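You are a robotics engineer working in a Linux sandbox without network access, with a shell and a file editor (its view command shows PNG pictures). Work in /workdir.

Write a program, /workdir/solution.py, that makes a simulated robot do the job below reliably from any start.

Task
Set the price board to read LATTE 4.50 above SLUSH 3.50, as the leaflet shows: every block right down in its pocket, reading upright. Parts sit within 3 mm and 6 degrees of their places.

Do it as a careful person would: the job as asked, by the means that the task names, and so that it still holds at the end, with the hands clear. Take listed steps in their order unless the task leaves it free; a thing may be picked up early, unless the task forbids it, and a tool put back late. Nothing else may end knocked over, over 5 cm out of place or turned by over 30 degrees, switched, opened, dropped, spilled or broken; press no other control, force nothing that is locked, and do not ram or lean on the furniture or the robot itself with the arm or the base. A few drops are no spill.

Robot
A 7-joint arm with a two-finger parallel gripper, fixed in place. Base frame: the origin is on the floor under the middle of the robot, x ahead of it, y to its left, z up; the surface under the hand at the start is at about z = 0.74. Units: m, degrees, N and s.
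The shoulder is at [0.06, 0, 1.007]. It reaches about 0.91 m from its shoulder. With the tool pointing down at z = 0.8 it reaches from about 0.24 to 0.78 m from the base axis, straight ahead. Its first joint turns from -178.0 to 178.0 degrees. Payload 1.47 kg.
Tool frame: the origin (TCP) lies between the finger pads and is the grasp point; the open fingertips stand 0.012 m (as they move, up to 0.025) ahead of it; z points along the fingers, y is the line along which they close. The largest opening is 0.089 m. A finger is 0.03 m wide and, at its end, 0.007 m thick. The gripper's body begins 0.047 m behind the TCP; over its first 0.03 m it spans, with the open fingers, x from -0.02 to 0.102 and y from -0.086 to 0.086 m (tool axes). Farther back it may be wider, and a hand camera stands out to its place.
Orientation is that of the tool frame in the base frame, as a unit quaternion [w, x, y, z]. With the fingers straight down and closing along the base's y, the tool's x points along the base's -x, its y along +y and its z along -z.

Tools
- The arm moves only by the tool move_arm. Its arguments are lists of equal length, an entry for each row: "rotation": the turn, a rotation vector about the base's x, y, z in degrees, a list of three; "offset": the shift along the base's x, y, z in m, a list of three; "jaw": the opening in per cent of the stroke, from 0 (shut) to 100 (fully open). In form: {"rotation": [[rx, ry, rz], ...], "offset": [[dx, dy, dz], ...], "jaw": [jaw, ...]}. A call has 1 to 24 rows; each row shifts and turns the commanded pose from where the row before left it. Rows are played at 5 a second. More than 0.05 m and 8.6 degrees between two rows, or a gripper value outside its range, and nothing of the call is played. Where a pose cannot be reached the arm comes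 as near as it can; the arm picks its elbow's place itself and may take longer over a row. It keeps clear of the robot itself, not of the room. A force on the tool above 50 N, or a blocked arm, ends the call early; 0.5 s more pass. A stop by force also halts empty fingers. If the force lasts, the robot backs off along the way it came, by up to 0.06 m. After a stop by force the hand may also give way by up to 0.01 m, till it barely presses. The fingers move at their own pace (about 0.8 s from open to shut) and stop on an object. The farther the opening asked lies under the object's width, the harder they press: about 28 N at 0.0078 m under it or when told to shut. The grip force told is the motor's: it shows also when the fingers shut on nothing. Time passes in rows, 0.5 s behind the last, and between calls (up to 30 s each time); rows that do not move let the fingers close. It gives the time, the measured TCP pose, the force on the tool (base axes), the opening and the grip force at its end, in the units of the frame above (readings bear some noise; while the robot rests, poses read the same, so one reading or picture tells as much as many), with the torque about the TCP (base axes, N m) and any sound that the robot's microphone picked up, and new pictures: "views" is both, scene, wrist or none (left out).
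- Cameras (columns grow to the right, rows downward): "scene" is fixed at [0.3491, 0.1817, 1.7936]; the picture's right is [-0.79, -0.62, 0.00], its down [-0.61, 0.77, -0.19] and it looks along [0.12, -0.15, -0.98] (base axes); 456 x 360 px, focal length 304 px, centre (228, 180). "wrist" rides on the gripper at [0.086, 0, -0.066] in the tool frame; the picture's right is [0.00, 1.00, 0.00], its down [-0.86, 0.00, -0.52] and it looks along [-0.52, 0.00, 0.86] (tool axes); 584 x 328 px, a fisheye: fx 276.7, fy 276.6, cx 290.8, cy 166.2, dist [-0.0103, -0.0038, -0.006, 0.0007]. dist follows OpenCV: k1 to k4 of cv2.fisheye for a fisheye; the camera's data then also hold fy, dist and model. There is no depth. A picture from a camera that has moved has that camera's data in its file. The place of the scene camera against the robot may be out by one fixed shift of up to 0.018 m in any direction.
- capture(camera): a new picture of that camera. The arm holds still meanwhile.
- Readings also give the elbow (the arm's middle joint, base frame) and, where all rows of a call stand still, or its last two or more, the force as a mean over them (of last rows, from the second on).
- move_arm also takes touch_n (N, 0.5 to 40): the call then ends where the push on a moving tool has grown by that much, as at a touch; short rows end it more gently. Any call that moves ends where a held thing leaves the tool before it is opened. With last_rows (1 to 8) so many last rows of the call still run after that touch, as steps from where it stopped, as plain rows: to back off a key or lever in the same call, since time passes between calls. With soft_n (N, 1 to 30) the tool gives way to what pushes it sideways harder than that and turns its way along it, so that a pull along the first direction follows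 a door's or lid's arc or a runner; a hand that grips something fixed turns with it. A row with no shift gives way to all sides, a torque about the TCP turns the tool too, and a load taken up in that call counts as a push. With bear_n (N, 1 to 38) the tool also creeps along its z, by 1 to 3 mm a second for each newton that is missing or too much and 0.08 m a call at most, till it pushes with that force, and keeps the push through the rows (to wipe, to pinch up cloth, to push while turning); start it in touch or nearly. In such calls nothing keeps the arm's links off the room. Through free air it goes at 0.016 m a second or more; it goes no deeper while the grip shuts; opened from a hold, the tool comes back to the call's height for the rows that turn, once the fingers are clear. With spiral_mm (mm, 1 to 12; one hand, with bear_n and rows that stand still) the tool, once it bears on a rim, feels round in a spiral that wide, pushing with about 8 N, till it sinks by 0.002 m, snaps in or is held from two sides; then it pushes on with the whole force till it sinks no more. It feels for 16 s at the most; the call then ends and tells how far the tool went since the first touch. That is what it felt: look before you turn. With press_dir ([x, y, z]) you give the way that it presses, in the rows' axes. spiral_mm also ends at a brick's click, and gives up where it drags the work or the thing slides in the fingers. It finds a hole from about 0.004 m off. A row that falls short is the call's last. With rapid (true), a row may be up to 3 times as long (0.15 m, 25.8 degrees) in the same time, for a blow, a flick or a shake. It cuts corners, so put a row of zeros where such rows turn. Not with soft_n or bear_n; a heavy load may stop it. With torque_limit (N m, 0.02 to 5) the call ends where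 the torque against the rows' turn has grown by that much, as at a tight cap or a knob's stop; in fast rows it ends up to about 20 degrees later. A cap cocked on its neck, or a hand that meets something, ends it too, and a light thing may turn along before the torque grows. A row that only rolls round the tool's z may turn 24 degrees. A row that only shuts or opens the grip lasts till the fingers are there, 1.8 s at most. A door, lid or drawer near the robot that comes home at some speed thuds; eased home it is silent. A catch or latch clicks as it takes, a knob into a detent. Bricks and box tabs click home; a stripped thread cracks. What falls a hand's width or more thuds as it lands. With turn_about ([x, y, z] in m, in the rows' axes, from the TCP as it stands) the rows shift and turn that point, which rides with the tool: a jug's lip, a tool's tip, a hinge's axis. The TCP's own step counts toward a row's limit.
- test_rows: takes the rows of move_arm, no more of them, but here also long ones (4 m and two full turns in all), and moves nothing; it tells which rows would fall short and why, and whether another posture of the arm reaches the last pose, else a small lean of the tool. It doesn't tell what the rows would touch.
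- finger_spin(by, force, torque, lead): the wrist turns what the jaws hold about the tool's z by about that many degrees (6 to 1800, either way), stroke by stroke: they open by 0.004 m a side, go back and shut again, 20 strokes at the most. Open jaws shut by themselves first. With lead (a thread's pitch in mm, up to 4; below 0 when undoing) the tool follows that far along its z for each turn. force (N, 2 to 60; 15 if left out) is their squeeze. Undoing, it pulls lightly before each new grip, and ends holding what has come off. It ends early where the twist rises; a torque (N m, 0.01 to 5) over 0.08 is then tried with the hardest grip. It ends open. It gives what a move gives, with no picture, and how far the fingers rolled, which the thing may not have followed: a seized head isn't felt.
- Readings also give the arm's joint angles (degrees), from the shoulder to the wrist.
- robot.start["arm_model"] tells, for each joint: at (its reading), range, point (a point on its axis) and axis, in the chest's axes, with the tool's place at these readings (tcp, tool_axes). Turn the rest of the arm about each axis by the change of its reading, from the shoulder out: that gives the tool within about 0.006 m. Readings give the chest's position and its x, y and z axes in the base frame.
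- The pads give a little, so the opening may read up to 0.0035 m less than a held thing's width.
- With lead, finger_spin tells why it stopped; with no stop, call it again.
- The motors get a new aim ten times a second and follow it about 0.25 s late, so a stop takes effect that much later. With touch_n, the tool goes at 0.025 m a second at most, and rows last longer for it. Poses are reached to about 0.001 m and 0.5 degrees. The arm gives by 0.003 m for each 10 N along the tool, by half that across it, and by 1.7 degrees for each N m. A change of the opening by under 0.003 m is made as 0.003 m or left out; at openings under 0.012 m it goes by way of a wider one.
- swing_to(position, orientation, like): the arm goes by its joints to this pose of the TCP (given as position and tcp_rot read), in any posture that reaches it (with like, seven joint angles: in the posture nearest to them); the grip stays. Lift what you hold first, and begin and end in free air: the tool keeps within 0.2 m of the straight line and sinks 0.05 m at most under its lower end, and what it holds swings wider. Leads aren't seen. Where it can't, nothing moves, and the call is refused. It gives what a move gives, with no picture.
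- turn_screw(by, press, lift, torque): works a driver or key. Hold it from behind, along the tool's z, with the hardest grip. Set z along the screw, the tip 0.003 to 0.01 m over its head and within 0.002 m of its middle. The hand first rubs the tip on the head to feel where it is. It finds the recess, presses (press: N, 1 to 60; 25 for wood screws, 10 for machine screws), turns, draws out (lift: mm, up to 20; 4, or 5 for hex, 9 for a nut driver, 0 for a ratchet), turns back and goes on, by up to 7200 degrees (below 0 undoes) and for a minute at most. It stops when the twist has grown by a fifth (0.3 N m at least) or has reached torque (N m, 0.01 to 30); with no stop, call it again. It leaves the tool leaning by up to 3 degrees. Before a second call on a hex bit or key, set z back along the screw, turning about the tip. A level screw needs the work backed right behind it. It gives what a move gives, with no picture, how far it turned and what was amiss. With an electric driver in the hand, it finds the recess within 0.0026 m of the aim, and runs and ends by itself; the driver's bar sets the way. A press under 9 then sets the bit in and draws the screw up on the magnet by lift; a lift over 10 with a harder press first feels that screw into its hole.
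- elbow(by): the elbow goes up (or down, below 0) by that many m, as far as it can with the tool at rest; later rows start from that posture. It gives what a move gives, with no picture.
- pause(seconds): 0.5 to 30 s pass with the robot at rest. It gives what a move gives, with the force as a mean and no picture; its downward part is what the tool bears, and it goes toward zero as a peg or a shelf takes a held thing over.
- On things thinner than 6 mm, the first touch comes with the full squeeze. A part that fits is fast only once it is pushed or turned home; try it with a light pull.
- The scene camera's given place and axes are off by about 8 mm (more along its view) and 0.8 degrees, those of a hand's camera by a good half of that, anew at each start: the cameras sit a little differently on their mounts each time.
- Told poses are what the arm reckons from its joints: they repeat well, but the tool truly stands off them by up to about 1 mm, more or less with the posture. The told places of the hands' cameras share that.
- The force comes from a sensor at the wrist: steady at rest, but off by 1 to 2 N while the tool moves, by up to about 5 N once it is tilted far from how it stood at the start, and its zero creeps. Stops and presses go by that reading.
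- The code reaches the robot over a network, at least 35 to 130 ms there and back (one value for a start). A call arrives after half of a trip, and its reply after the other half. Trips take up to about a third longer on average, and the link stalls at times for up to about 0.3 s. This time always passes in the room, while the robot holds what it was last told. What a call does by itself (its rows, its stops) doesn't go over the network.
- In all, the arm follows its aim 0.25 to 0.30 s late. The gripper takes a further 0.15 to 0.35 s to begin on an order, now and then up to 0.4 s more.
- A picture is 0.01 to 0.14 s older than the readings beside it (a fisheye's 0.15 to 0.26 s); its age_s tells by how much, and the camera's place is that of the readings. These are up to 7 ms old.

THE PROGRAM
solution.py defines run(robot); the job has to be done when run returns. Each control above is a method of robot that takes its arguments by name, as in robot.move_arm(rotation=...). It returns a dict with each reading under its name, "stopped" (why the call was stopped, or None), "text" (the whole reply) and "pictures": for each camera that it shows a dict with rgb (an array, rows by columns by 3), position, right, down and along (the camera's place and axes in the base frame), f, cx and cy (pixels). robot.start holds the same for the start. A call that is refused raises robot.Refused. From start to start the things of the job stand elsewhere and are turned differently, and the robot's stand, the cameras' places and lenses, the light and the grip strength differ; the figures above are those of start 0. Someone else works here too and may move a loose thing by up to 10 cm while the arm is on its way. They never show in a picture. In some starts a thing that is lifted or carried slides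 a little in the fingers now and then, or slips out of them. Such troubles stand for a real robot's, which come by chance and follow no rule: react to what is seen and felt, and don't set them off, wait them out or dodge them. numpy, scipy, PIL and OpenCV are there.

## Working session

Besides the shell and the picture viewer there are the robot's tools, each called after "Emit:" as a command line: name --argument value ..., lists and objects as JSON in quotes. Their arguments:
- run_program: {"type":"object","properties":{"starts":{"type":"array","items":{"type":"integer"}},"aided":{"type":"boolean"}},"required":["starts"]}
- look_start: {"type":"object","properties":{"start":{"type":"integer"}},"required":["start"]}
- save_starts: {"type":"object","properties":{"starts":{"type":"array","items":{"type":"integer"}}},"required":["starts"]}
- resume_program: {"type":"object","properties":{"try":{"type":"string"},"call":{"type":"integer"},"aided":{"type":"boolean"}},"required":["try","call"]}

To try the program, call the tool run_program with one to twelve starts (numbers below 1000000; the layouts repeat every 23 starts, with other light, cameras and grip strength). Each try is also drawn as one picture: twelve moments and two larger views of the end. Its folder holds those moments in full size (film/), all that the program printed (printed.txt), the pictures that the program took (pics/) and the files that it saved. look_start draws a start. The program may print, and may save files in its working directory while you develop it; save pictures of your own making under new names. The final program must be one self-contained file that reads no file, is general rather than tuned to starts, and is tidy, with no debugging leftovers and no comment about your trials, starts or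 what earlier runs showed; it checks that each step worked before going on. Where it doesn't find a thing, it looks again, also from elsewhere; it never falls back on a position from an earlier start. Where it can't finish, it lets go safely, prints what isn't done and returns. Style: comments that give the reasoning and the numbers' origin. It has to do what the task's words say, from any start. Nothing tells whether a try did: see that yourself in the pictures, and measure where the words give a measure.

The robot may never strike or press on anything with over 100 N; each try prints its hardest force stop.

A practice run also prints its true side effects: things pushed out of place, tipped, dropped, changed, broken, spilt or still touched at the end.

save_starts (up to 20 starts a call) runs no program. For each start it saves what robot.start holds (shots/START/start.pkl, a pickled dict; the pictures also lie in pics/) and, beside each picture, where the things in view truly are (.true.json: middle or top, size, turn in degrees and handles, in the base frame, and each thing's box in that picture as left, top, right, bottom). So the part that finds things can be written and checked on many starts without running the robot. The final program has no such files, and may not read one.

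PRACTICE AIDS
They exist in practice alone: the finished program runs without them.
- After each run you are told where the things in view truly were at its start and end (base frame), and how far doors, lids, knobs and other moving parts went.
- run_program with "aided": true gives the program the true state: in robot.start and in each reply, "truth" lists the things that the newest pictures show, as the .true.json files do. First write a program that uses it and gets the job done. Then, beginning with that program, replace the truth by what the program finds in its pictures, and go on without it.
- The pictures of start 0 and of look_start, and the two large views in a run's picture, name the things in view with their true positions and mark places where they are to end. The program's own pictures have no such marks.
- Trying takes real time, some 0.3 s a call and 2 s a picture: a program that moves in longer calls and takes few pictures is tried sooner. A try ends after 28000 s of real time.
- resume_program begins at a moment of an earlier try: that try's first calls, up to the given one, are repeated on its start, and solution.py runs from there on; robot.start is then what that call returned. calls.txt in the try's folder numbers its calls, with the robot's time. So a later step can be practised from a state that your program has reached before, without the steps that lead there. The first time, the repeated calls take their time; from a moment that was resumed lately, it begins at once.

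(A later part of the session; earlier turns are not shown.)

View /workdir/v/a.png

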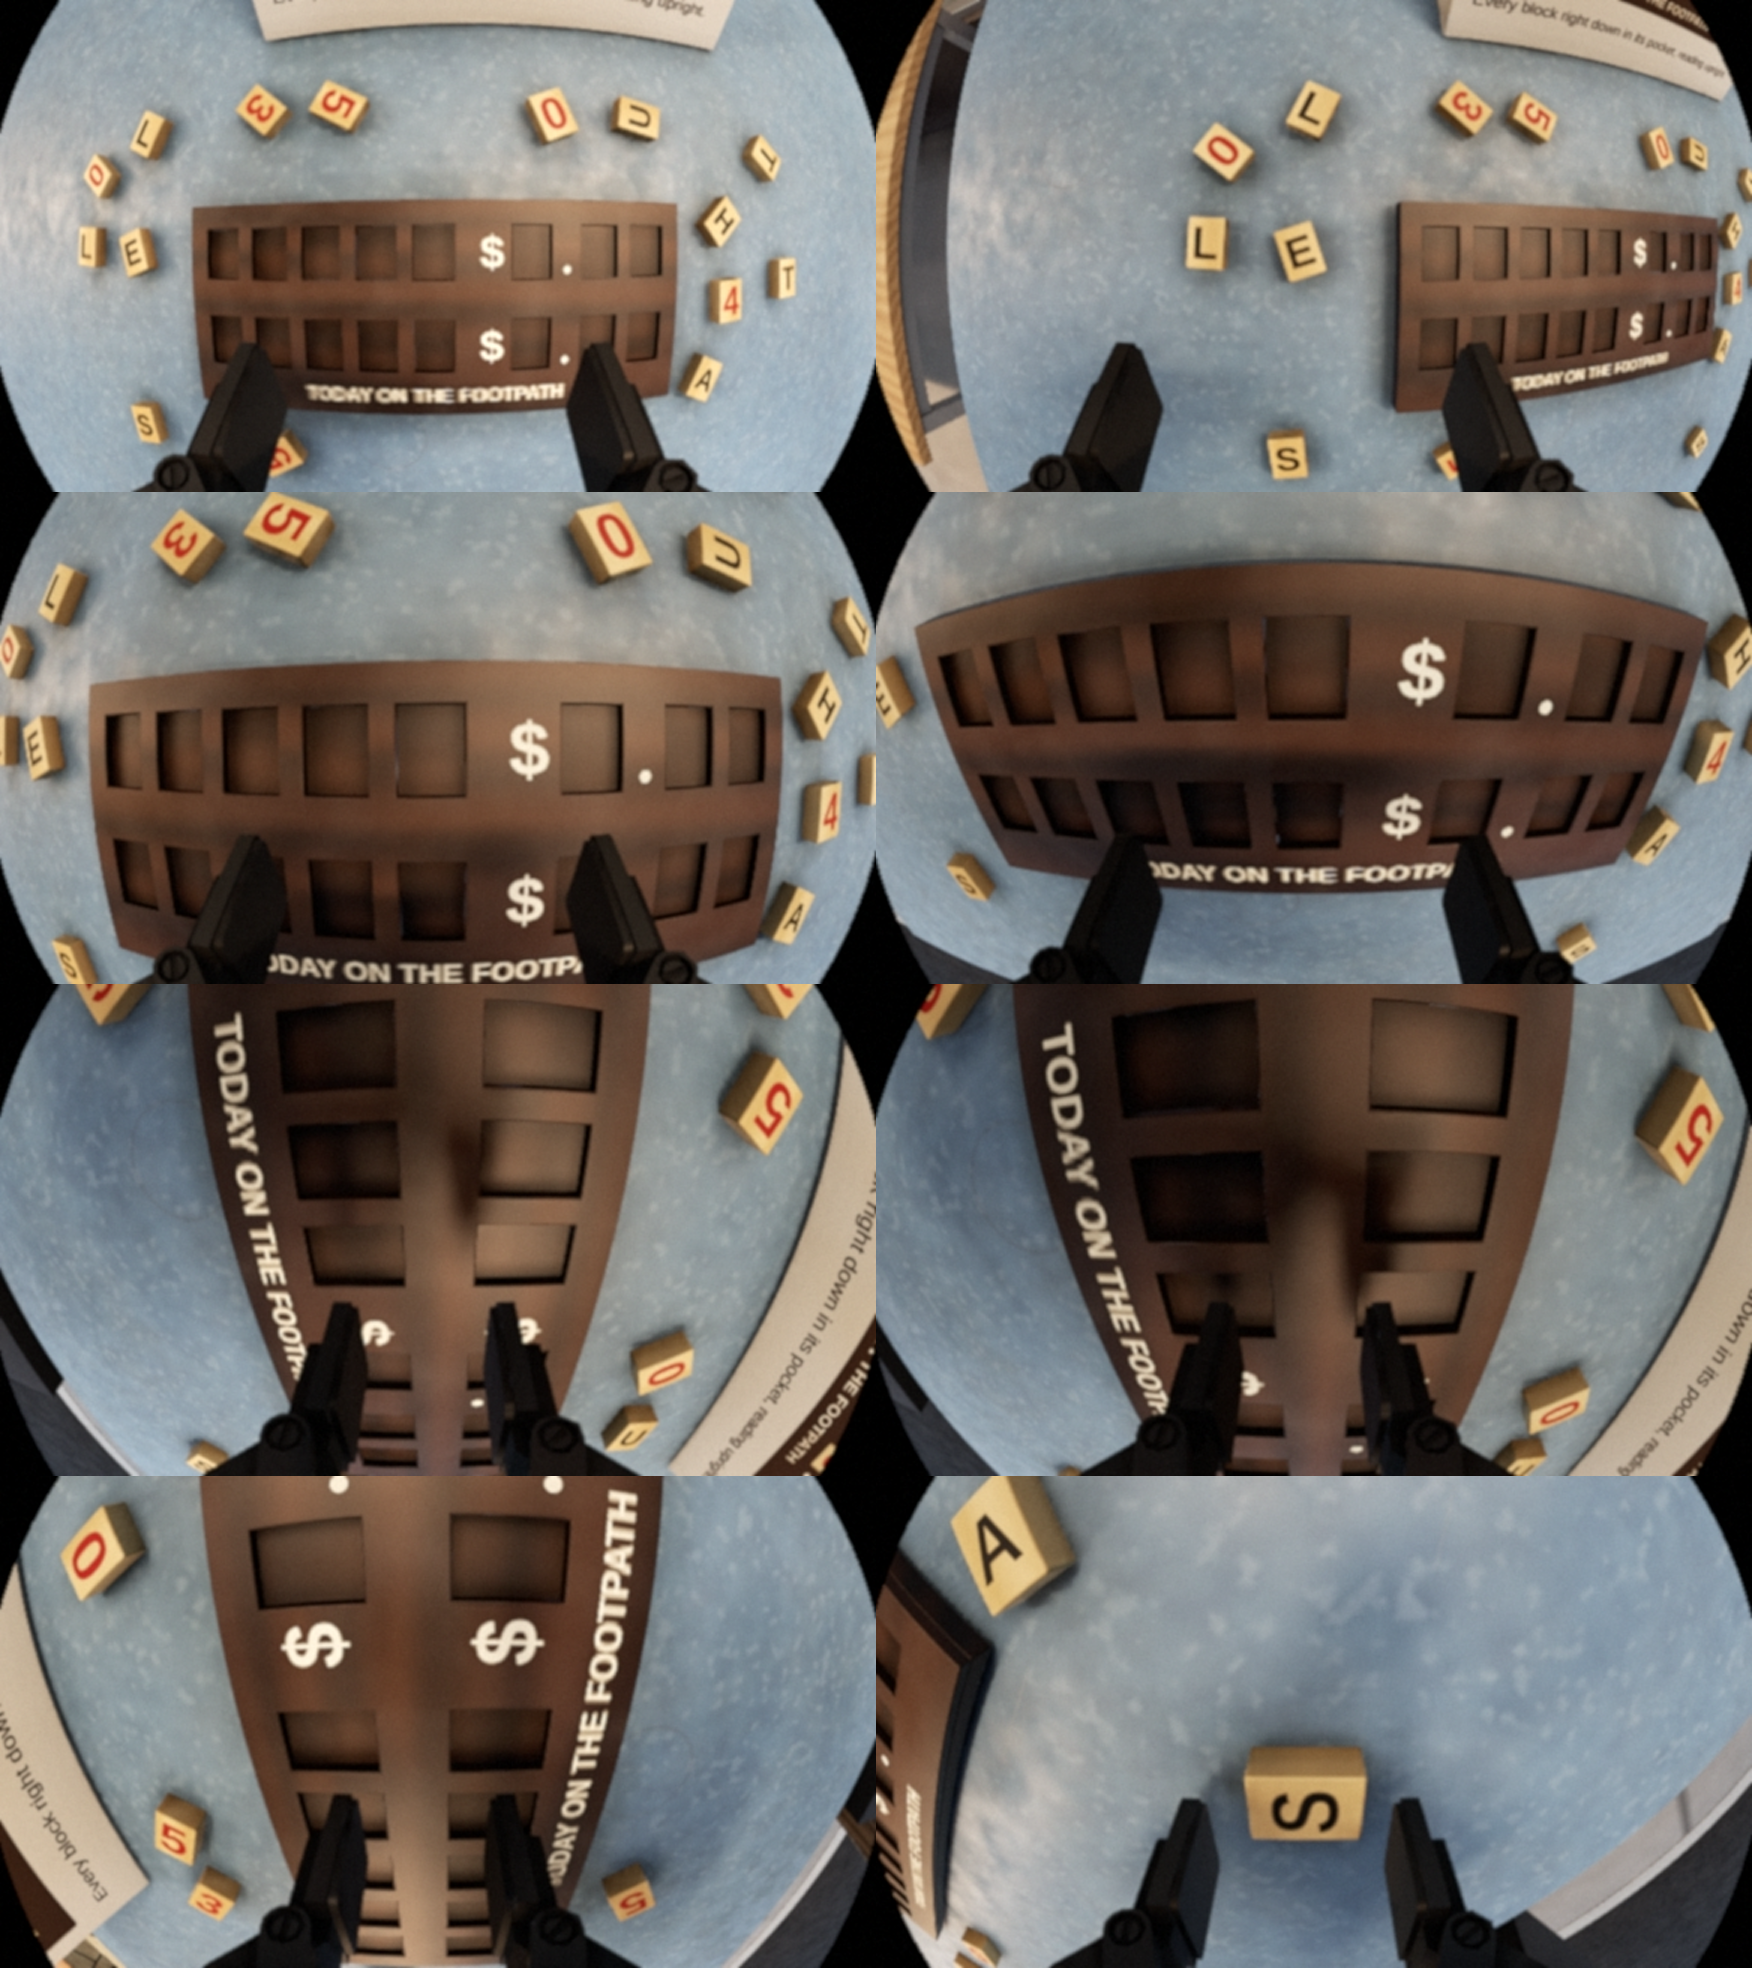

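```bash
cd /workdir; cat > dev.py <<'EOF'
import numpy as np, cv2, pickle, json
from scipy.spatial.transform import Rotation as Rot
def proj(cam,P):
    P=np.asarray(P,float)-cam['position']
    x,y,z=P@cam['right'],P@cam['down'],P@cam['along']
    if 'dist' in cam:
        r=np.hypot(x,y)+1e-12; th=np.arctan2(r,z); k=cam['dist']; t2=th*th
        s=th*(1+t2*(k[0]+t2*(k[1]+t2*(k[2]+t2*k[3]))))/r
        return np.stack([cam['f']*x*s+cam['cx'],cam['fy']*y*s+cam['cy']],-1)
    return np.stack([cam['f']*x/z+cam['cx'],cam['f']*y/z+cam['cy']],-1)
def rect(cam,c,yaw,z,w,h,res):
    u=(np.arange(int(w/res))-(int(w/res)-1)/2)*res; v=-(np.arange(int(h/res))-(int(h/res)-1)/2)*res
    U,V=np.meshgrid(u,v); a=np.radians(yaw)
    P=np.stack([c[0]+U*np.cos(a)-V*np.sin(a),c[1]+U*np.sin(a)+V*np.cos(a),np.full_like(U,z)],-1)
    m=proj(cam,P).astype(np.float32)
    return cv2.remap(cam['rgb'],m[...,0],m[...,1],cv2.INTER_CUBIC)
def save(n,im): cv2.imwrite('v/'+n+'.png',im[...,::-1] if im.ndim==3 else im)
EOF
python3 -c "
from dev import *
L=pickle.load(open('runs/004_start0/log.pkl','rb'))
cams=[d['pictures']['wrist'] for t,d in L if 'wrist' in d.get('pictures',{})]
print(len(cams))
ims=[rect(cams[i],(.597,.089),-90,.762,.42,.19,.00025) for i in (1,3,5,7)]
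ims=[(255*(i/255.)**.6).astype(np.uint8) for i in ims]
save('a',np.vstack(ims[:2]));save('b',np.vstack(ims[2:]))
for t,d in L:
  if 'wrist' in d.get('pictures',{}):
    c=d['pictures']['wrist']; w,x,y,z=d['tcp_rot']; R=Rot.from_quat([x,y,z,w]).as_matrix()
    print(np.round(R.T@(c['position']-d['position']),4),np.round(R.T@c['along'],4),np.round(R.T@c['right'],4),c['age_s'], len(d.get('truth',[])))
print(L[2][1]['truth'])
"
```

```text
10
[ 0.0862 -0.0005 -0.0658] [-5.175e-01 -7.000e-04  8.557e-01] [-2.e-04  1.e+00  7.e-04] 0.17 16
[ 0.086  -0.0006 -0.0663] [-0.5184 -0.0012  0.8552] [0.     1.     0.0015] 0.182 16
[ 0.0862 -0.0007 -0.0661] [-5.172e-01  4.000e-04  8.559e-01] [-0.0022  1.     -0.0017] 0.199 16
[ 0.0865 -0.0007 -0.0661] [-5.176e-01  5.000e-04  8.556e-01] [ 2.e-04  1.e+00 -6.e-04] 0.177 16
[ 0.0864 -0.0004 -0.0662] [-0.5176 -0.0013  0.8557] [-1.9e-03  1.0e+00  5.0e-04] 0.184 16
[ 0.0862 -0.0002 -0.0663] [-0.5178 -0.0027  0.8555] [-0.0027  1.      0.0016] 0.189 16
[ 0.0861 -0.0005 -0.0662] [-0.5164 -0.0009  0.8563] [-1.e-03  1.e+00  5.e-04] 0.193 16
[ 0.0863 -0.0009 -0.066 ] [-5.168e-01  1.000e-04  8.561e-01] [-1.1e-03  1.0e+00 -7.0e-04] 0.169 16
[ 0.0862 -0.0005 -0.066 ] [-5.175e-01 -7.000e-04  8.557e-01] [-1.2e-03  1.0e+00  2.0e-04] 0.17 16
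[ 0.086  -0.0005 -0.0662] [-0.5177 -0.0012  0.8556] [-1.5e-03  1.0e+00  4.0e-04] 0.175 16
[{'name': 'price board', 'centre': [0.597, 0.089, 0.751], 'size': [0.39, 0.16, 0.022], 'yaw': -90.0, 'tilt': 0, 'foot_top_z': [0.74, 0.762]}, {'name': 'letter block', 'centre': [0.747, 0.346, 0.749], 'size': [0.028, 0.038, 0.018], 'yaw': -116.0, 'tilt': 0, 'foot_top_z': [0.74, 0.758]}, {'name': 'letter block', 'centre': [0.525, -0.15, 0.749], 'size': [0.028, 0.038, 0.018], 'yaw': -114.0, 'tilt': 0, 'foot_top_z': [0.74, 0.758]}, {'name': 'letter block', 'centre': [0.728, -0.229, 0.749], 'size': [0.028, 0.038, 0.018], 'yaw': 143.0, 'tilt': 0, 'foot_top_z': [0.74, 0.758]}, {'name': 'letter block', 'centre': [0.612, -0.257, 0.749], 'size': [0.028, 0.038, 0.018], 'yaw': -86.0, 'tilt': 0, 'foot_top_z': [0.74, 0.758]}, {'name': 'letter block', 'centre': [0.64, 0.356, 0.749], 'size': [0.028, 0.038, 0.018], 'yaw': -72.0, 'tilt': 0, 'foot_top_z': [0.74, 0.758]}, {'name': 'number block', 'centre': [0.595, -0.173, 0.749], 'size': [0.028, 0.038, 0.018], 'yaw': -86.0, 'tilt': 0, 'foot_top_z': [0.74, 0.758]}, {'name': 'number block', 'centre': [0.752, 0.162, 0.749], 'size': [0.028, 0.038, 0.018], 'yaw': 151.0, 'tilt': 0, 'foot_top_z': [0.74, 0.758]}, {'name': 'number block', 'centre': [0.715, 0.414, 0.749], 'size': [0.028, 0.038, 0.018], 'yaw': 141.0, 'tilt': 0, 'foot_top_z': [0.74, 0.758]}, {'name': 'letter block', 'centre': [0.646, 0.426, 0.749], 'size': [0.028, 0.038, 0.018], 'yaw': -93.0, 'tilt': 0, 'foot_top_z': [0.74, 0.758]}, {'name': 'letter block', 'centre': [0.748, -0.078, 0.749], 'size': [0.028, 0.038, 0.018], 'yaw': -11.0, 'tilt': 0, 'foot_top_z': [0.74, 0.758]}, {'name': 'letter block', 'centre': [0.475, 0.366, 0.749], 'size': [0.028, 0.038, 0.018], 'yaw': -84.0, 'tilt': 0, 'foot_top_z':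 [0.74, 0.758]}, {'name': 'letter block', 'centre': [0.665, -0.162, 0.749], 'size': [0.028, 0.038, 0.018], 'yaw': -138.0, 'tilt': 0, 'foot_top_z': [0.74, 0.758]}, {'name': 'number block', 'centre': [0.754, 0.226, 0.749], 'size': [0.028, 0.038, 0.018], 'yaw': 140.0, 'tilt': 0, 'foot_top_z': [0.74, 0.758]}, {'name': 'number block', 'centre': [0.467, 0.221, 0.749], 'size': [0.028, 0.038, 0.018], 'yaw': 32.0, 'tilt': 0, 'foot_top_z': [0.74, 0.758]}, {'name': 'number block', 'centre': [0.745, -0.003, 0.749], 'size': [0.028, 0.038, 0.018], 'yaw': -68.0, 'tilt': 0, 'foot_top_z': [0.74, 0.758]}]
```

View /workdir/v/a.png

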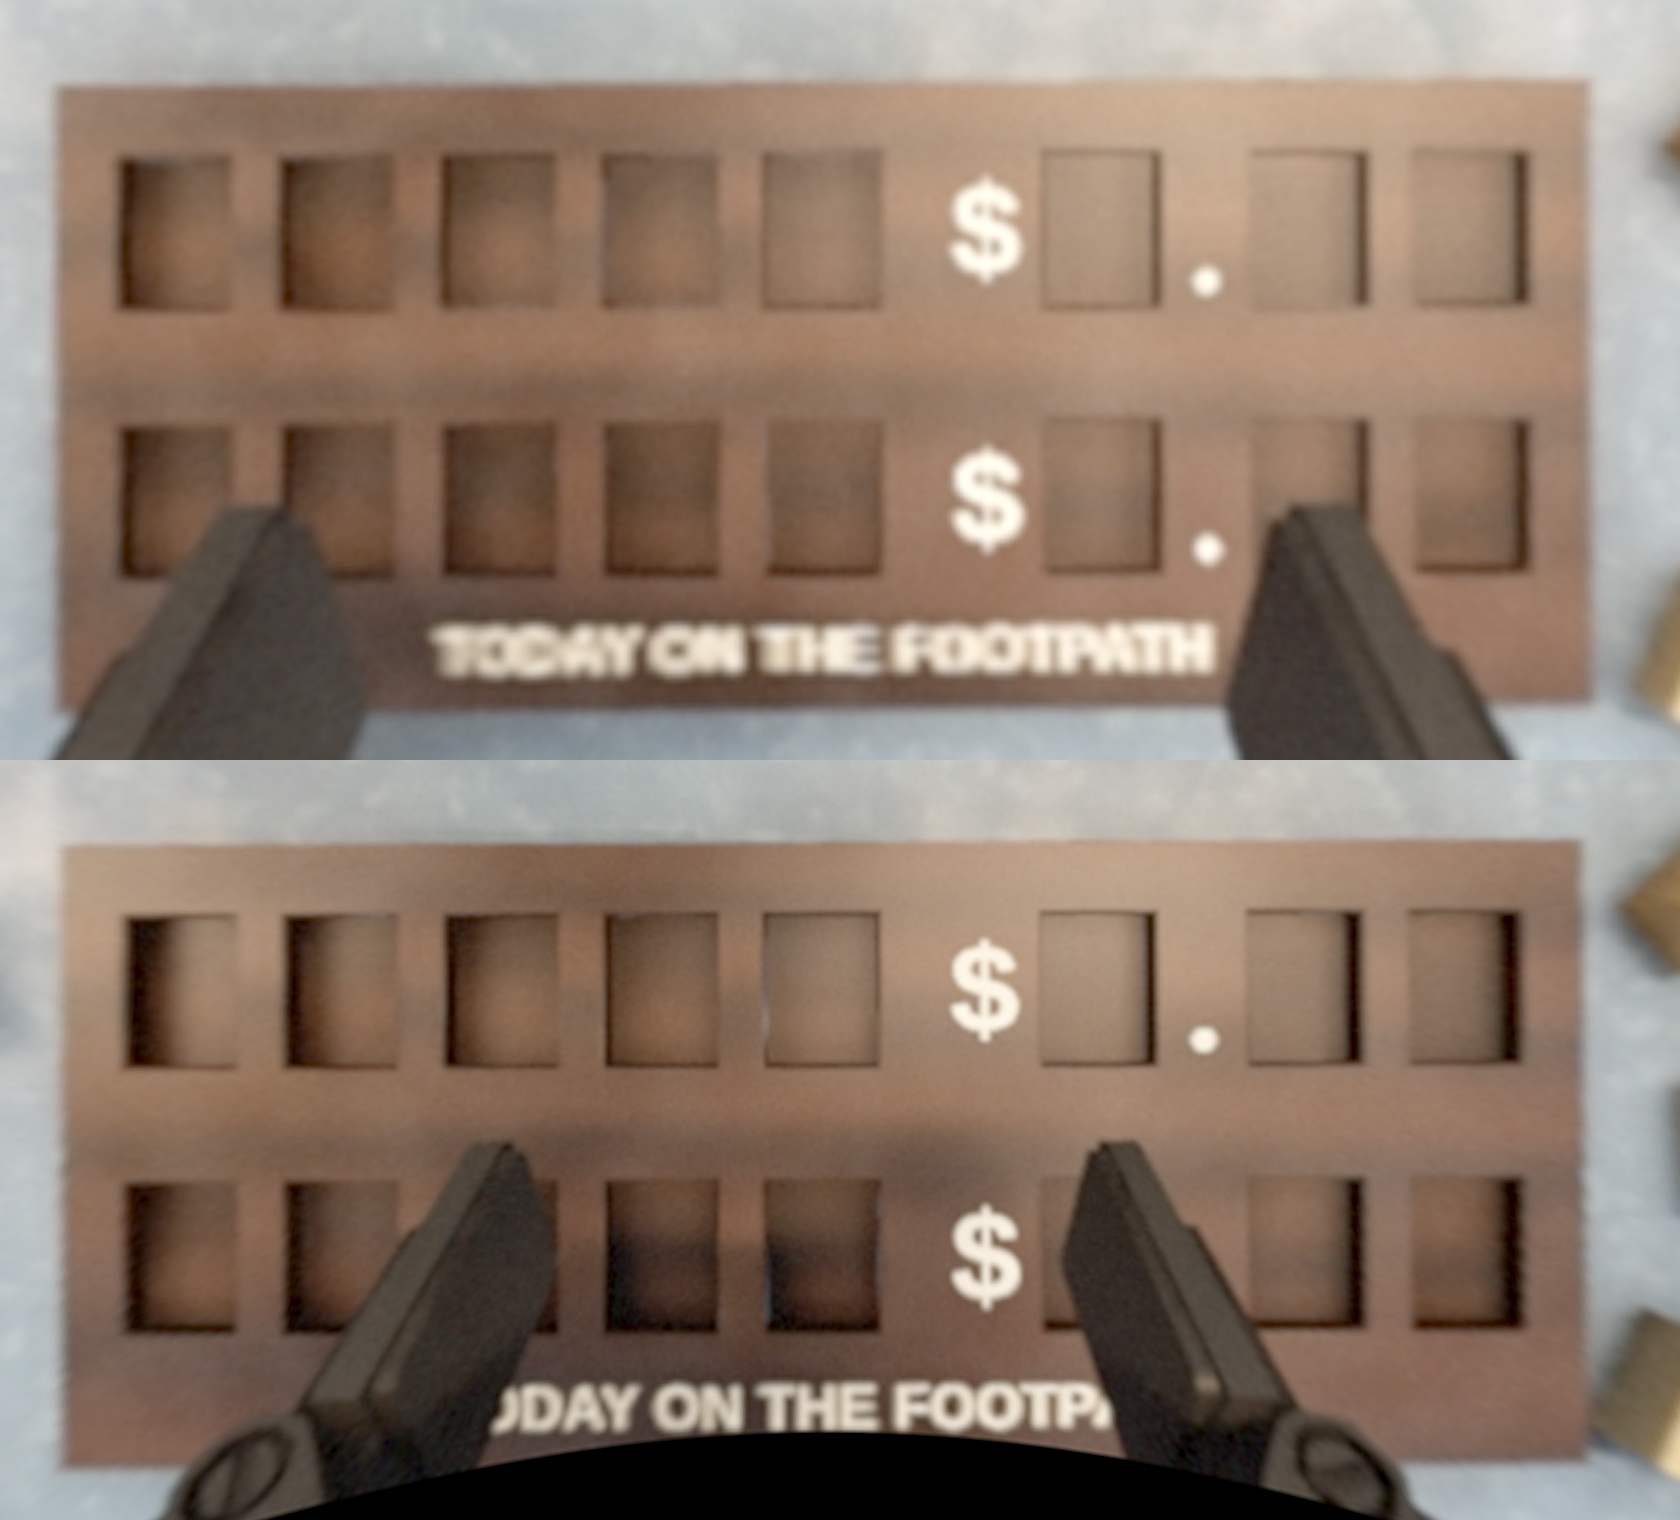

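```bash
cd /workdir; cat > cal1.py <<'EOF'
from dev import *
from scipy.optimize import least_squares
from scipy.ndimage import map_coordinates, gaussian_filter1d
import sys
GAM=float(sys.argv[1])
L=pickle.load(open('runs/004_start0/log.pkl','rb'))
D=[d for t,d in L if 'wrist' in d.get('pictures',{})][:8]
U0=np.array([-164.5,-123.5,-82.5,-41.5,-.5,70.5,123.5,164.5])*1e-3; V0=np.array([41,-27])*1e-3
def corr(c,e):
    R=np.stack([c['right'],c['down'],c['along']],1); c=dict(c)
    c['position']=c['position']+R@e[:3]; R=R@Rot.from_rotvec(e[3:6]).as_matrix()
    c['right'],c['down'],c['along']=R.T; return c
def rays(c,uv):
    p=cv2.fisheye.undistortPoints(uv.reshape(-1,1,2).astype(float),np.array([[c['f'],0,c['cx']],[0,c['fy'],c['cy']],[0,0,1]]),c['dist']).reshape(-1,2)
    return np.c_[p,np.ones(len(p))]
def model(g):
    U,V,w,h=g[:8],g[8:10],g[10],g[11]; P=[];N=[];K=[]
    def box(cu,cv,w,h,k,step):
        for n in ((1,0),(-1,0),(0,1),(0,-1)):
            l=h if n[0] else w; m=step[0] if n[0] else step[1]
            for t in np.linspace(-1,1,m)*(l/2-.004):
                P.append((cu+n[0]*w/2+abs(n[1])*t,cv+n[1]*h/2+abs(n[0])*t)); N.append(n); K.append(k)
    box(0,0,.39,.16,0,(30,70))
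    for u in U:
        for v in V: box(u,v,w,h,1,(6,4))
    return np.array(P),np.array(N,float),np.array(K)
def toW(b,P):
    a=b[2]; return np.stack([b[0]+P[...,0]*np.cos(a)-P[...,1]*np.sin(a),b[1]+P[...,0]*np.sin(a)+P[...,1]*np.cos(a),np.full(P.shape[:-1],b[3])],-1)
def toB(b,X):
    a=b[2]; x,y=X[...,0]-b[0],X[...,1]-b[1]; return np.stack([x*np.cos(a)+y*np.sin(a),-x*np.sin(a)+y*np.cos(a)],-1)
def fmask(d):
    c=d['pictures']['wrist']; w,x,y,z=d['tcp_rot']; R=Rot.from_quat([x,y,z,w]).as_matrix(); m=np.zeros((328,584),np.uint8)
    for s in (1,-1):
        o=d['width']/2
        pts=[(xx,s*yy,zz) for xx in(-.02,.02) for yy,zz in ((o-.003,.028),(o+.012,.028),(o-.003,-.03),(o+.035,-.03))]
        cv2.fillConvexPoly(m,cv2.convexHull(proj(c,np.array(pts)@R.T+d['position']).astype(np.int32)),1)
    m|=cv2.dilate((cv2.blur(c['rgb'].max(2),(9,9))<6).astype(np.uint8),np.ones((15,15)))
    return m
e=np.zeros(6); b=np.array([.597,.089,-np.pi/2,.762]); g=np.r_[U0,V0,.030,.040]
per=np.zeros((len(D),3))
for it,rng in enumerate([9,7,5,4,3,3,3]):
    P,N,K=model(g); obs=[]
    for k,d in enumerate(D):
        c=corr(d['pictures']['wrist'],e); lin=(c['rgb']/255.)**GAM; bb=b+np.r_[per[k],0]
        T=N[:,::-1]; uv=proj(c,toW(bb,P)); jn=(proj(c,toW(bb,P+N*1e-4))-uv)*1e4; jt=(proj(c,toW(bb,P+T*1e-4))-uv)*1e4
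        th=jt/np.linalg.norm(jt,axis=1,keepdims=True); nn=np.c_[-th[:,1],th[:,0]]; sc=(nn*jn).sum(1); nn*=np.sign(sc)[:,None]; sc=abs(sc)
        t=np.arange(-rng-2,rng+2.01,.25)
        S=uv[:,None,None]+t[None,:,None,None]*nn[:,None,None]+np.arange(-2,3)[None,None,:,None]*th[:,None,None]
        pr=np.stack([map_coordinates(lin[...,ch],[S[...,1],S[...,0]],order=3,mode='nearest').mean(2) for ch in range(3)],-1)
        pr=np.where(K[:,None]==0,pr[...,2],pr.mean(-1))
        gr=gaussian_filter1d(pr,2,axis=1,order=1)*4
        i=gr[:,8:-8].argmax(1)+8; r=np.arange(len(i)); a0,a1,a2=gr[r,i-1],gr[r,i],gr[r,i+1]
        off=t[i]+.25*np.clip(.5*(a0-a2)/(a0-2*a1+a2-1e-12),-1,1)
        m=fmask(d); ok=(uv[:,0]>8)&(uv[:,0]<575)&(uv[:,1]>8)&(uv[:,1]<319)
        ok[ok]&=m[uv[ok,1].astype(int),uv[ok,0].astype(int)]==0
        cb=toB(bb,c['position']); side=((cb-P)*N).sum(1)
        ok&=~((K==0)&(side>-.002)); ok&=a1/pr.mean(1)>.05; ok&=sc>500; ok&=abs(off)<rng-.2
        obs.append((ok,rays(c,(uv+off[:,None]*nn)[ok]),sc[ok],side[ok]))
    def res(x,split=False):
        P,N,K=model(x[9:21]); out=[]
        for k,(d,(ok,ry,sc,side)) in enumerate(zip(D,obs)):
            c=corr(d['pictures']['wrist'],x[:6]); bb=np.r_[x[6:9]+x[21+3*k:24+3*k],.762]; w=ry@np.stack([c['right'],c['down'],c['along']])
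            X=c['position']+w*((bb[3]-c['position'][2])/w[:,2])[:,None]
            out.append(((toB(bb,X)-P[ok])*N[ok]).sum(1)*sc)
        if split: return out
        return np.concatenate(out+[x[21:]/np.tile([.0003,.0003,.001],len(D))])
    x=np.r_[e,b[:3],g,per.ravel()]
    x=least_squares(res,x,loss='soft_l1',f_scale=.4,x_scale=1e-3,max_nfev=15).x
    e,b[:3],g,per=x[:6],x[6:9],x[9:21],x[21:].reshape(-1,3)
print(np.round(e[:3]*1e3,2),np.round(np.degrees(e[3:]),2),b,np.round(g*1e3,2)); print(np.round(per*1e3,2))
for (ok,ry,sc,side),r in zip(obs,res(x,True)):
    k=K[ok]; f=lambda m:'%.2f/%.2f(%d)'%(np.median(r[m]),1.48*np.median(abs(r[m]-np.median(r[m]))),m.sum()) if m.any() else '-'
    print('outer',f(k==0),'wall seen',f((k==1)&(side<-.05)),'thin',f((k==1)&(side<0)&(side>-.05)),'near',f((k==1)&(side>0)))
pickle.dump((e,b,g),open('cal0.pkl','wb'))
EOF
python3 cal1.py 1; python3 cal1.py 2.2
```

```text
[ 4.63 -3.12 -4.82] [0.24 0.06 0.04] [ 0.59702647  0.0880307  -1.56670359  0.762     ] [-164.5  -123.46  -82.32  -41.42   -0.32   70.6   123.62  164.83   42.
  -26.02   29.61   39.84]
[[ 0.12  0.26  0.14]
 [-0.37  0.    0.85]
 [ 0.16  0.07 -0.1 ]
 [-0.77  0.33 -0.38]
 [-0.29 -0.68 -0.38]
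 [ 0.67  0.07 -0.05]
 [-0.08 -0.78  0.  ]
 [ 0.27 -0.26  0.23]]
outer - wall seen 0.24/0.38(31) thin 0.41/0.54(12) near 0.05/0.31(63)
outer -0.20/0.16(141) wall seen 0.01/0.25(69) thin 0.40/0.52(80) near 0.13/0.56(64)
outer -0.20/0.23(105) wall seen 0.02/0.30(47) thin 0.22/0.68(59) near -0.01/0.23(52)
outer 0.14/0.26(123) wall seen -0.02/0.17(57) thin 0.28/0.38(81) near -0.18/0.48(60)
outer 0.02/0.09(81) wall seen -0.17/0.29(114) thin -0.04/0.56(24) near -0.43/0.42(119)
outer 0.47/0.09(52) wall seen 0.14/0.18(45) thin 0.05/0.46(23) near 0.13/0.65(66)
outer -0.28/0.15(48) wall seen -0.33/0.38(30) thin -0.03/0.33(20) near 0.07/0.81(47)
outer -0.20/0.12(52) wall seen -0.31/0.18(25) thin -0.17/0.25(19) near 0.04/0.42(72)
[ 4.87 -2.83 -4.14] [0.32 0.03 0.1 ] [ 0.59706148  0.08801518 -1.56803867  0.762     ] [-164.32 -123.29  -82.14  -41.33   -0.31   70.5   123.5   164.62   41.94
  -25.95   30.19   40.29]
[[ 0.06  0.07  0.18]
 [-0.18  0.05  0.7 ]
 [ 0.12  0.33  0.2 ]
 [-0.75  0.29 -0.31]
 [-0.6  -0.82 -0.34]
 [ 0.77 -0.15 -0.48]
 [ 0.02 -0.98 -0.17]
 [ 0.07 -0.    0.38]]
outer - wall seen 0.36/0.37(34) thin 0.32/0.45(12) near 0.12/0.27(66)
outer 0.01/0.13(141) wall seen 0.07/0.24(68) thin 0.29/0.47(80) near 0.16/0.50(73)
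outer 0.04/0.16(105) wall seen 0.04/0.21(47) thin 0.21/0.38(60) near 0.05/0.20(61)
outer 0.10/0.15(123) wall seen 0.07/0.17(57) thin 0.11/0.27(81) near -0.18/0.28(66)
outer -0.03/0.10(81) wall seen -0.10/0.27(114) thin -0.17/0.56(23) near -0.24/0.31(122)
outer 0.47/0.10(52) wall seen 0.27/0.24(45) thin -0.02/0.36(23) near 0.06/0.39(68)
outer -0.36/0.14(48) wall seen -0.35/0.37(30) thin -0.24/0.43(20) near 0.16/0.66(46)
outer -0.07/0.11(52) wall seen -0.21/0.12(23) thin -0.24/0.15(19) near 0.04/0.22(74)
```

```bash
cd /workdir; cat > solution.py <<'EOF'
import numpy as np, pickle
from scipy.spatial.transform import Rotation as Rot
LOG=[]
def R_of(psi,tilt=0.):
    return (Rot.from_euler('z',psi,degrees=True)*Rot.from_euler('y',-tilt,degrees=True)*Rot.from_euler('x',180,degrees=True))
def q(R):
    x,y,z,w=R.as_quat(); return [w,x,y,z]
class A:
    def __init__(s,robot):
        s.r=robot; s.take(robot.start); s.jaw=100; s.sync()
    def sync(s): s.cp=s.p.copy(); s.cR=s.R
    def take(s,d,tag=''):
        s.d=d; s.p=np.array(d['position']); w,x,y,z=d['tcp_rot']; s.R=Rot.from_quat([x,y,z,w])
        LOG.append((tag,{k:v for k,v in d.items()}))
        print(tag,d['t'],d['position'],d['joint angles'],d['force'],d['torque'],d['width'],d['gripper_force'],(d['stopped'] or '')[:30])
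    def go(s,p,R=None,jaw=None,tag='',still=1,**k):
        R=R or s.cR
        if jaw is not None: s.jaw=jaw
        dp=np.array(p)-s.cp; rv=(R*s.cR.inv()).as_rotvec(degrees=True)
        n=int(max(1,np.ceil(np.linalg.norm(dp)/.04),np.ceil(np.linalg.norm(rv)/8)))
        d=s.r.move_arm(rotation=[list(rv/n)]*n+[[0,0,0]]*still,offset=[list(dp/n)]*n+[[0,0,0]]*still,jaw=[s.jaw]*(n+still),**k)
        s.take(d,tag); print('   err',np.round((s.p-p)*1e3,1),np.round((s.R*R.inv()).as_rotvec(degrees=True),2))
        s.cp=np.array(p,float); s.cR=R
        if d['stopped']: s.cp[2]=s.p[2]
        return d
def run(robot):
    a=A(robot)
    try:
        d=robot.swing_to(position=[.45,.05,1.0],orientation=q(R_of(0,0)),like=[0,0,0,100,0,80,0]); a.take(d,'swing'); a.cp=np.array([.45,.05,1.]); a.cR=R_of(0,0)
        a.go([.605,.089,.81],R_of(0,0),jaw=0,tag='pre',still=4)
        a.go([.605,.089,.77],tag='top',touch_n=3)
        a.take(robot.pause(seconds=.5),'pause')
        a.go([.605,.089,.80],tag='pre')
        a.go([.571,.0885,.80],tag='pre')
        a.go([.571,.0885,.76],tag='floor',touch_n=3)
        a.take(robot.pause(seconds=.5),'pause')
        a.go([.571,.0885,.83],tag='pre',views='wrist')
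        a.go([.396,-.145,.83],R_of(-46,0),tag='S',jaw=60)
        a.go([.396,-.145,.774],tag='S',views='wrist')
        a.go([.396,-.145,.774],tag='grip',jaw=33,still=3,views='wrist')
        a.go([.396,-.145,.83],tag='lift',views='wrist')
        P=[.571,.089+.1643]
        a.go(P+[.835],R_of(-90,0),tag='hover',views='wrist')
        a.go(P+[.815],tag='hover',views='wrist')
        a.go(P+[.800],tag='hover',views='wrist')
        for k in range(4):
            a.go(np.array(P+[.800])+[.0003*(k+1),.0003*(k+1),0],tag='small')
        a.go(P+[.800],tag='hover')
        a.take(robot.pause(seconds=1),'pause')
        a.go(P+[.780],tag='insert',touch_n=4,views='wrist')
        a.take(robot.pause(seconds=.5),'pause')
        a.go(a.cp,jaw=52,still=3,tag='open',views='wrist')
        a.go(P+[.83],tag='up',views='wrist')
        # the leaflet and the reach
        for p,psi,t in (((.70,.3,.90),20,45),((.70,-.1,.90),-10,45)):
            a.go([.6,.2,.9],R_of(0,20),tag='mid')
            a.go(p,R_of(psi,t),tag='far',views='both')
        for r in (.72,.76,.80,.84,.86,.88):
          for t in (0,10,20,30,40,50):
            dp=np.array([.06+r,0,.77])-a.cp; rv=(R_of(0,t)*a.cR.inv()).as_rotvec(degrees=True)
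            d=robot.test_rows(rotation=[list(rv)],offset=[list(dp)],jaw=[50])
            print(r,t,d if t==0 and r==.76 else d['text'][:200])
    finally:
        pickle.dump(LOG,open('log.pkl','wb'))
EOF
```

```text
(no output)
```

Emit:
run_program --starts '[0]' --aided true

```text
start 0: the program ran to its end; ended at 49 s after 66 calls; force stops 0; side effects: none; picture: runs/005_start0/film.png
truly, at the start (base frame, m): price board middle [0.597, 0.089, 0.751], turned -90.0 degrees; letter block middle [0.747, 0.346, 0.749], turned -116.0 degrees; letter block middle [0.525, -0.15, 0.749], turned -114.0 degrees; letter block middle [0.728, -0.229, 0.749], turned 143.0 degrees; letter block middle [0.612, -0.257, 0.749], turned -86.0 degrees; letter block middle [0.64, 0.356, 0.749], turned -72.0 degrees; number block middle [0.595, -0.173, 0.749], turned -86.0 degrees; number block middle [0.752, 0.162, 0.749], turned 151.0 degrees; number block middle [0.715, 0.414, 0.749], turned 141.0 degrees; letter block middle [0.396, -0.145, 0.749], turned -46.0 degrees; letter block middle [0.646, 0.426, 0.749], turned -93.0 degrees; letter block middle [0.748, -0.078, 0.749], turned -11.0 degrees; letter block middle [0.475, 0.366, 0.749], turned -84.0 degrees; letter block middle [0.665, -0.162, 0.749], turned -138.0 degrees; number block middle [0.754, 0.226, 0.749], turned 140.0 degrees; number block middle [0.467, 0.221, 0.749], turned 32.0 degrees
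truly, at the end (base frame, m): price board middle [0.597, 0.089, 0.751], turned -90.0 degrees; letter block middle [0.747, 0.346, 0.749], turned -116.0 degrees; letter block middle [0.728, -0.229, 0.749], turned 143.0 degrees; letter block middle [0.612, -0.257, 0.749], turned -86.0 degrees; letter block middle [0.64, 0.356, 0.749], turned -72.0 degrees; number block middle [0.752, 0.162, 0.749], turned 151.0 degrees; number block middle [0.715, 0.414, 0.749], turned 141.0 degrees; letter block middle [0.571, 0.253, 0.77], turned -90.0 degrees; letter block middle [0.646, 0.426, 0.749], turned -93.0 degrees; letter block middle [0.748, -0.078, 0.749], turned -11.0 degrees; letter block middle [0.475, 0.366, 0.749], turned -84.0 degrees; number block middle [0.754, 0.226, 0.749], turned 140.0 degrees; number block middle [0.467, 0.221, 0.749], turned 32.0 degrees; number block middle [0.745, -0.003, 0.749], turned -68.0 degrees; leaflet middle [0.926, 0.027, 0.873], turned -88.0 degrees
from here)
0.8 10 would fall short: row 1 (row 1: the arm is stretched; short by 0.026 m and 4.0 degrees; no clear posture reaches the last pose from here; it does with the tool turned by [0.0, -30.0, 0.0] degrees abou
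0.8 20 every row is in reach
0.8 30 every row is in reach
0.8 40 every row is in reach
0.8 50 every row is in reach
0.84 0 would fall short: row 1 (row 1: the arm is stretched; short by 0.078 m and 14.0 degrees; no clear posture reaches the last pose from here)
0.84 10 would fall short: row 1 (row 1: the arm is stretched; short by 0.057 m and 8.0 degrees; no clear posture reaches the last pose from here)
0.84 20 would fall short: row 1 (row 1: the arm is stretched; short by 0.031 m and 3.0 degrees; no clear posture reaches the last pose from here)
0.84 30 would fall short: row 1 (row 1: the arm is stretched; short by 0.004 m and 0.0 degrees; no clear posture reaches the last pose from here)
0.84 40 every row is in reach
0.84 50 every row is in reach
0.86 0 would fall short: row 1 (row 1: the arm is stretched; short by 0.093 m and 16.0 degrees; no clear posture reaches the last pose from here)
0.86 10 would fall short: row 1 (row 1: the arm is stretched; short by 0.073 m and 10.0 degrees; no clear posture reaches the last pose from here)
0.86 20 would fall short: row 1 (row 1: the arm is stretched; short by 0.049 m and 4.0 degrees; no clear posture reaches the last pose from here)
0.86 30 would fall short: row 1 (row 1: the arm is stretched; short by 0.024 m and 2.0 degrees; no clear posture reaches the last pose from here)
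0.86 40 every row is in reach
0.86 50 every row is in reach
0.88 0 would fall short: row 1 (row 1: the arm is stretched; short by 0.108 m and 17.0 degrees; no clear posture reaches the last pose from here)
0.88 10 would fall short: row 1 (row 1: the arm is stretched; short by 0.09 m and 11.0 degrees; no clear posture reaches the last pose from here)
0.88 20 would fall short: row 1 (row 1: the arm is stretched; short by 0.067 m and 6.0 degrees; no clear posture reaches the last pose from here)
0.88 30 would fall short: row 1 (row 1: the arm is stretched; short by 0.044 m and 3.0 degrees; no clear posture reaches the last pose from here)
0.88 40 would fall short: row 1 (row 1: the arm is stretched; short by 0.023 m and 1.0 degrees; no clear posture reaches the last pose from here)
0.88 50 would fall short: row 1 (row 1: the arm is stretched; short by 0.008 m and 0.0 degrees; no clear posture reaches the last pose from here)
```

```bash
cd /workdir; head -62 runs/005_start0/printed.txt | cut -c1-170 | paste -sd' ' | sed 's/    err/ err/g; s/\] \([a-zA-Z]\+ [0-9]\)/]\n\1/g'; python3 -c "
from dev import *
L=pickle.load(open('runs/005_start0/log.pkl','rb'))
ims=[cv2.resize(d['pictures']['wrist']['rgb'],None,fx=1.3,fy=1.3,interpolation=cv2.INTER_CUBIC) for t,d in L if 'wrist' in d.get('pictures',{})]
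print([t for t,d in L if 'wrist' in d.get('pictures',{})])
ims=[ims[i] for i in (3,4,5,6,7,8,10,11)]
save('a',np.vstack([np.hstack(ims[r*2:r*2+2]) for r in range(4)]))
print([x for x in L[-1][1]['truth'] if 'block' not in x['name']])
"
```

```text
 0.0 [0.4489, -0.1129, 1.0719] [-101.0, -42.7, 59.2, 112.2, 35.7, 92.5, 131.8] [0.0, 0.0, 0.0] [0.0, 0.0, 0.0] 0.0888 0.0  swing 3.2 [0.4502, 0.0494, 1.0] [4.5, -15.7, 2.4, 127.6, 0.7, 68.3, 6.5] [-0.1, -0.2, 0.0] [0.02, -0.02, 0.0] 0.0888 0.0  pre 6.0 [0.6044, 0.0893, 0.8101] [6.2, 26.8, 3.4, 108.3, -1.9, 44.9, 10.5] [-0.1, -0.2, 0.0] [0.03, -0.03, 0.01] 0.0 16.9  err [-0.6  0.3  0.1] [0.23 0.   0.  ]
top 7.9 [0.6047, 0.0894, 0.7861] [6.3, 29.5, 3.2, 108.6, -2.1, 41.9, 10.7] [-0.8, -0.1, 1.7] [-0.02, -0.03, 0.0] 0.0 16.9 stopped in row 2: the force on err [-0.3  0.4 16.1] [ 0.23  0.11 -0.  ]
pause 9.0 [0.6048, 0.0894, 0.7861] [6.3, 29.5, 3.2, 108.7, -2.1, 41.9, 10.7] [-0.1, 0.0, 0.2] [0.0, -0.03, 0.0] 0.0 17.5  pre 10.0 [0.6045, 0.0893, 0.7993] [6.2, 28.0, 3.3, 108.6, -2.0, 43.5, 10.6] [0.1, 0.1, 0.0] [-0.01, 0.01, 0.0] 0.0 17.2  err [-0.5  0.3 -0.7] [0.23 0.   0.  ]
pre 10.9 [0.5709, 0.0885, 0.8001] [6.4, 22.6, 3.5, 117.0, -1.8, 40.4, 11.1] [0.0, 0.2, -0.4] [-0.03, 0.0, 0.0] 0.0 16.6  err [-0.1  0.   0.1] [0.23 0.   0.  ]
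floor 12.8 [0.5711, 0.0893, 0.779] [6.6, 25.2, 3.4, 117.2, -2.1, 37.7, 11.3] [0.1, 0.0, 0.1] [-0.01, 0.0, 0.0] 0.0 16.8 stopped in row 2: the force on err [ 0.1  0.8 19. ] [0.23 0.   0.  ]
pause 13.8 [0.571, 0.0893, 0.779] [6.5, 25.2, 3.4, 117.2, -2.1, 37.6, 11.3] [0.0, -0.1, 0.0] [0.0, 0.0, 0.0] 0.0 17.0  pre 15.0 [0.5706, 0.0887, 0.83] [6.3, 19.4, 3.7, 116.1, -1.5, 44.6, 10.8] [0.2, 0.2, -0.2] [-0.03, 0.03, 0.0] 0.0 16.9  err [-0.4  0.2  0. ] [0.23 0.   0.  ]
S 17.4 [0.3953, -0.1444, 0.8297] [-10.3, -6.2, -13.2, 149.2, -2.6, 36.9, 24.7] [0.1, 0.1, -0.2] [-0.03, 0.02, 0.0] 0.0528 0.0  err [-0.7  0.6 -0.3] [-0.11  0.04 -0.16]
S 18.6 [0.3953, -0.1448, 0.7741] [-9.9, 3.8, -13.1, 150.7, 1.5, 25.7, 21.7] [-0.1, 0.2, 0.0] [-0.03, -0.01, 0.01] 0.0528 0.1  err [-0.7  0.2  0.1] [-0.21  0.09 -0.01]
grip 20.4 [0.3953, -0.1447, 0.774] [-9.9, 3.8, -13.1, 150.7, 1.5, 25.6, 21.7] [0.1, 0.1, 0.1] [-0.02, 0.0, 0.01] 0.0381 22.9  err [-0.7  0.3  0. ] [-0.21  0.09 -0.01]
lift 21.6 [0.3956, -0.1451, 0.8303] [-10.1, -6.2, -13.4, 149.0, -2.7, 37.0, 24.7] [-0.1, 0.0, -0.4] [0.0, -0.01, 0.0] 0.0381 22.6  err [-0.4 -0.1  0.3] [-0.11  0.04 -0.01]
hover 24.6 [0.5699, 0.2533, 0.8357] [20.6, 27.3, 6.5, 103.1, -3.8, 49.5, 118.7] [-0.1, 0.1, -0.1] [-0.01, -0.02, 0.01] 0.0381 23.0  err [-1.1  0.   0.7] [ 0.16 -0.32  0.16]
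hover 25.6 [0.5701, 0.2533, 0.8159] [21.0, 29.4, 6.2, 103.2, -4.2, 47.7, 119.0] [-0.1, -0.1, 0.0] [0.01, -0.01, 0.01] 0.0381 22.1  err [-0.9  0.   0.9] [-0.08  0.08  0.16]
hover 26.6 [0.5701, 0.2533, 0.7999] [21.1, 31.0, 5.9, 103.5, -4.4, 45.8, 119.1] [-0.2, 0.1, 0.0] [-0.01, -0.02, 0.0] 0.0381 23.0  err [-0.9  0.  -0.1] [-0.08  0.08  0.16]
small 27.6 [0.5704, 0.2535, 0.8003] [21.1, 31.0, 6.0, 103.5, -4.4, 45.8, 119.1] [0.0, 0.1, -0.1] [-0.02, 0.0, 0.0] 0.0381 22.2  err [-0.9 -0.1  0.3] [-0.08  0.08  0.16]
small 28.6 [0.5712, 0.2541, 0.8003] [21.2, 31.2, 5.9, 103.2, -4.4, 45.9, 119.1] [-0.1, -0.1, -0.2] [0.01, -0.03, 0.0] 0.0381 22.4  err [-0.4  0.2  0.3] [-0.08  0.08  0.16]
small 29.5 [0.5712, 0.254, 0.8003] [21.2, 31.2, 5.9, 103.2, -4.4, 45.9, 119.1] [-0.1, -0.1, -0.1] [0.01, -0.02, 0.01] 0.0381 23.0  err [-0.7 -0.2  0.3] [-0.08  0.08  0.16]
small 30.5 [0.5722, 0.2548, 0.8006] [21.2, 31.3, 5.9, 102.9, -4.4, 46.0, 119.1] [-0.2, 0.0, -0.2] [0.0, -0.04, -0.01] 0.0381 22.6  err [0.  0.3 0.6] [-0.08  0.08  0.16]
hover 31.5 [0.5703, 0.2532, 0.8] [21.1, 31.0, 5.9, 103.5, -4.3, 45.8, 119.0] [0.0, 0.1, -0.1] [-0.02, -0.01, 0.01] 0.0381 22.5  err [-0.7 -0.1  0. ] [-0.08  0.08  0.16]
pause 33.1 [0.5704, 0.2533, 0.8001] [21.2, 31.0, 5.9, 103.5, -4.3, 45.8, 119.0] [0.0, 0.0, -0.2] [0.0, 0.0, 0.0] 0.0381 22.8  insert 34.2 [0.571, 0.253, 0.7941] [21.2, 31.7, 5.8, 103.5, -4.4, 45.1, 119.0] [0.3, -0.2, -0.2] [-0.04, -0.03, 0.01] 0.0381 22.5 stopped in row 1: the force on err [ 0.  -0.3 14.1] [-0.08  0.08  0.16]
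pause 35.3 [0.571, 0.253, 0.7941] [21.2, 31.7, 5.8, 103.5, -4.4, 45.1, 119.0] [0.3, -0.5, -0.5] [-0.04, 0.06, 0.01] 0.0381 23.2  open 37.1 [0.5702, 0.2533, 0.795] [21.3, 31.5, 5.8, 103.7, -4.4, 45.1, 119.1] [0.1, 0.0, -0.1] [-0.01, 0.01, 0.01] 0.0461 0.1  err [-0.8  0.   0.9] [-0.08  0.08  0.16]
up 38.1 [0.5699, 0.2532, 0.8309] [21.2, 27.9, 5.9, 102.8, -3.8, 49.6, 118.7] [0.0, 0.0, -0.1] [0.0, 0.0, 0.0] 0.0461 0.0  err [-1.1 -0.1  0.9] [-0.16 -0.    0.16]
mid 41.3 [0.5993, 0.2, 0.9005] [8.7, 13.6, 13.6, 118.2, -20.4, 31.2, 37.2] [0.0, 0.0, -0.2] [-0.02, 0.0, 0.05] 0.0461 0.1  err [-0.7  0.   0.5] [-0.15 -0.17  0.21]
far 42.9 [0.6994, 0.3008, 0.8998] [23.1, 31.7, -2.8, 103.9, -47.0, -0.8, 48.6] [0.1, 0.2, 0.0] [-0.07, 0.03, 0.06] 0.0461 0.0  err [-0.6  0.8 -0.2] [ 0.08  0.01 -0.03]
mid 44.5 [0.5985, 0.201, 0.9] [8.0, 13.7, 14.5, 118.3, -21.0, 31.3, 38.0] [0.2, 0.0, 0.2] [-0.02, 0.05, 0.04] 0.0461 0.0  err [-1.5  1.   0. ] [ 0.02 -0.04 -0.11]
far 47.0 [0.6992, -0.0997, 0.8998] [-5.4, 23.0, -9.9, 120.2, -36.9, -10.0, 36.2] [0.1, 0.2, 0.0] [-0.07, 0.02, 0.06] 0.0461 0.1  err [-0.8  0.3 -0.2] [ 0.21 -0.01 -0.1 ] 0.72 0 every row is in reach 0.72 10 every row is in reach 0.72 20 every row is in reach 0.72 30 every row is in reach 0.72 40 every row is in reach 0.72 50 every row is in reach
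['', 'pre', 'S', 'grip', 'lift', 'hover', 'hover', 'hover', 'insert', 'open', 'up', 'far', 'far']
[{'name': 'price board', 'centre': [0.597, 0.089, 0.751], 'size': [0.39, 0.16, 0.022], 'yaw': -90.0, 'tilt': 0, 'foot_top_z': [0.74, 0.762]}, {'name': 'leaflet', 'centre': [0.926, 0.027, 0.873], 'size': [0.42, 0.193, 0.265], 'yaw': -88.0, 'tilt': 0, 'foot_top_z': [0.74, 1.005]}]
```

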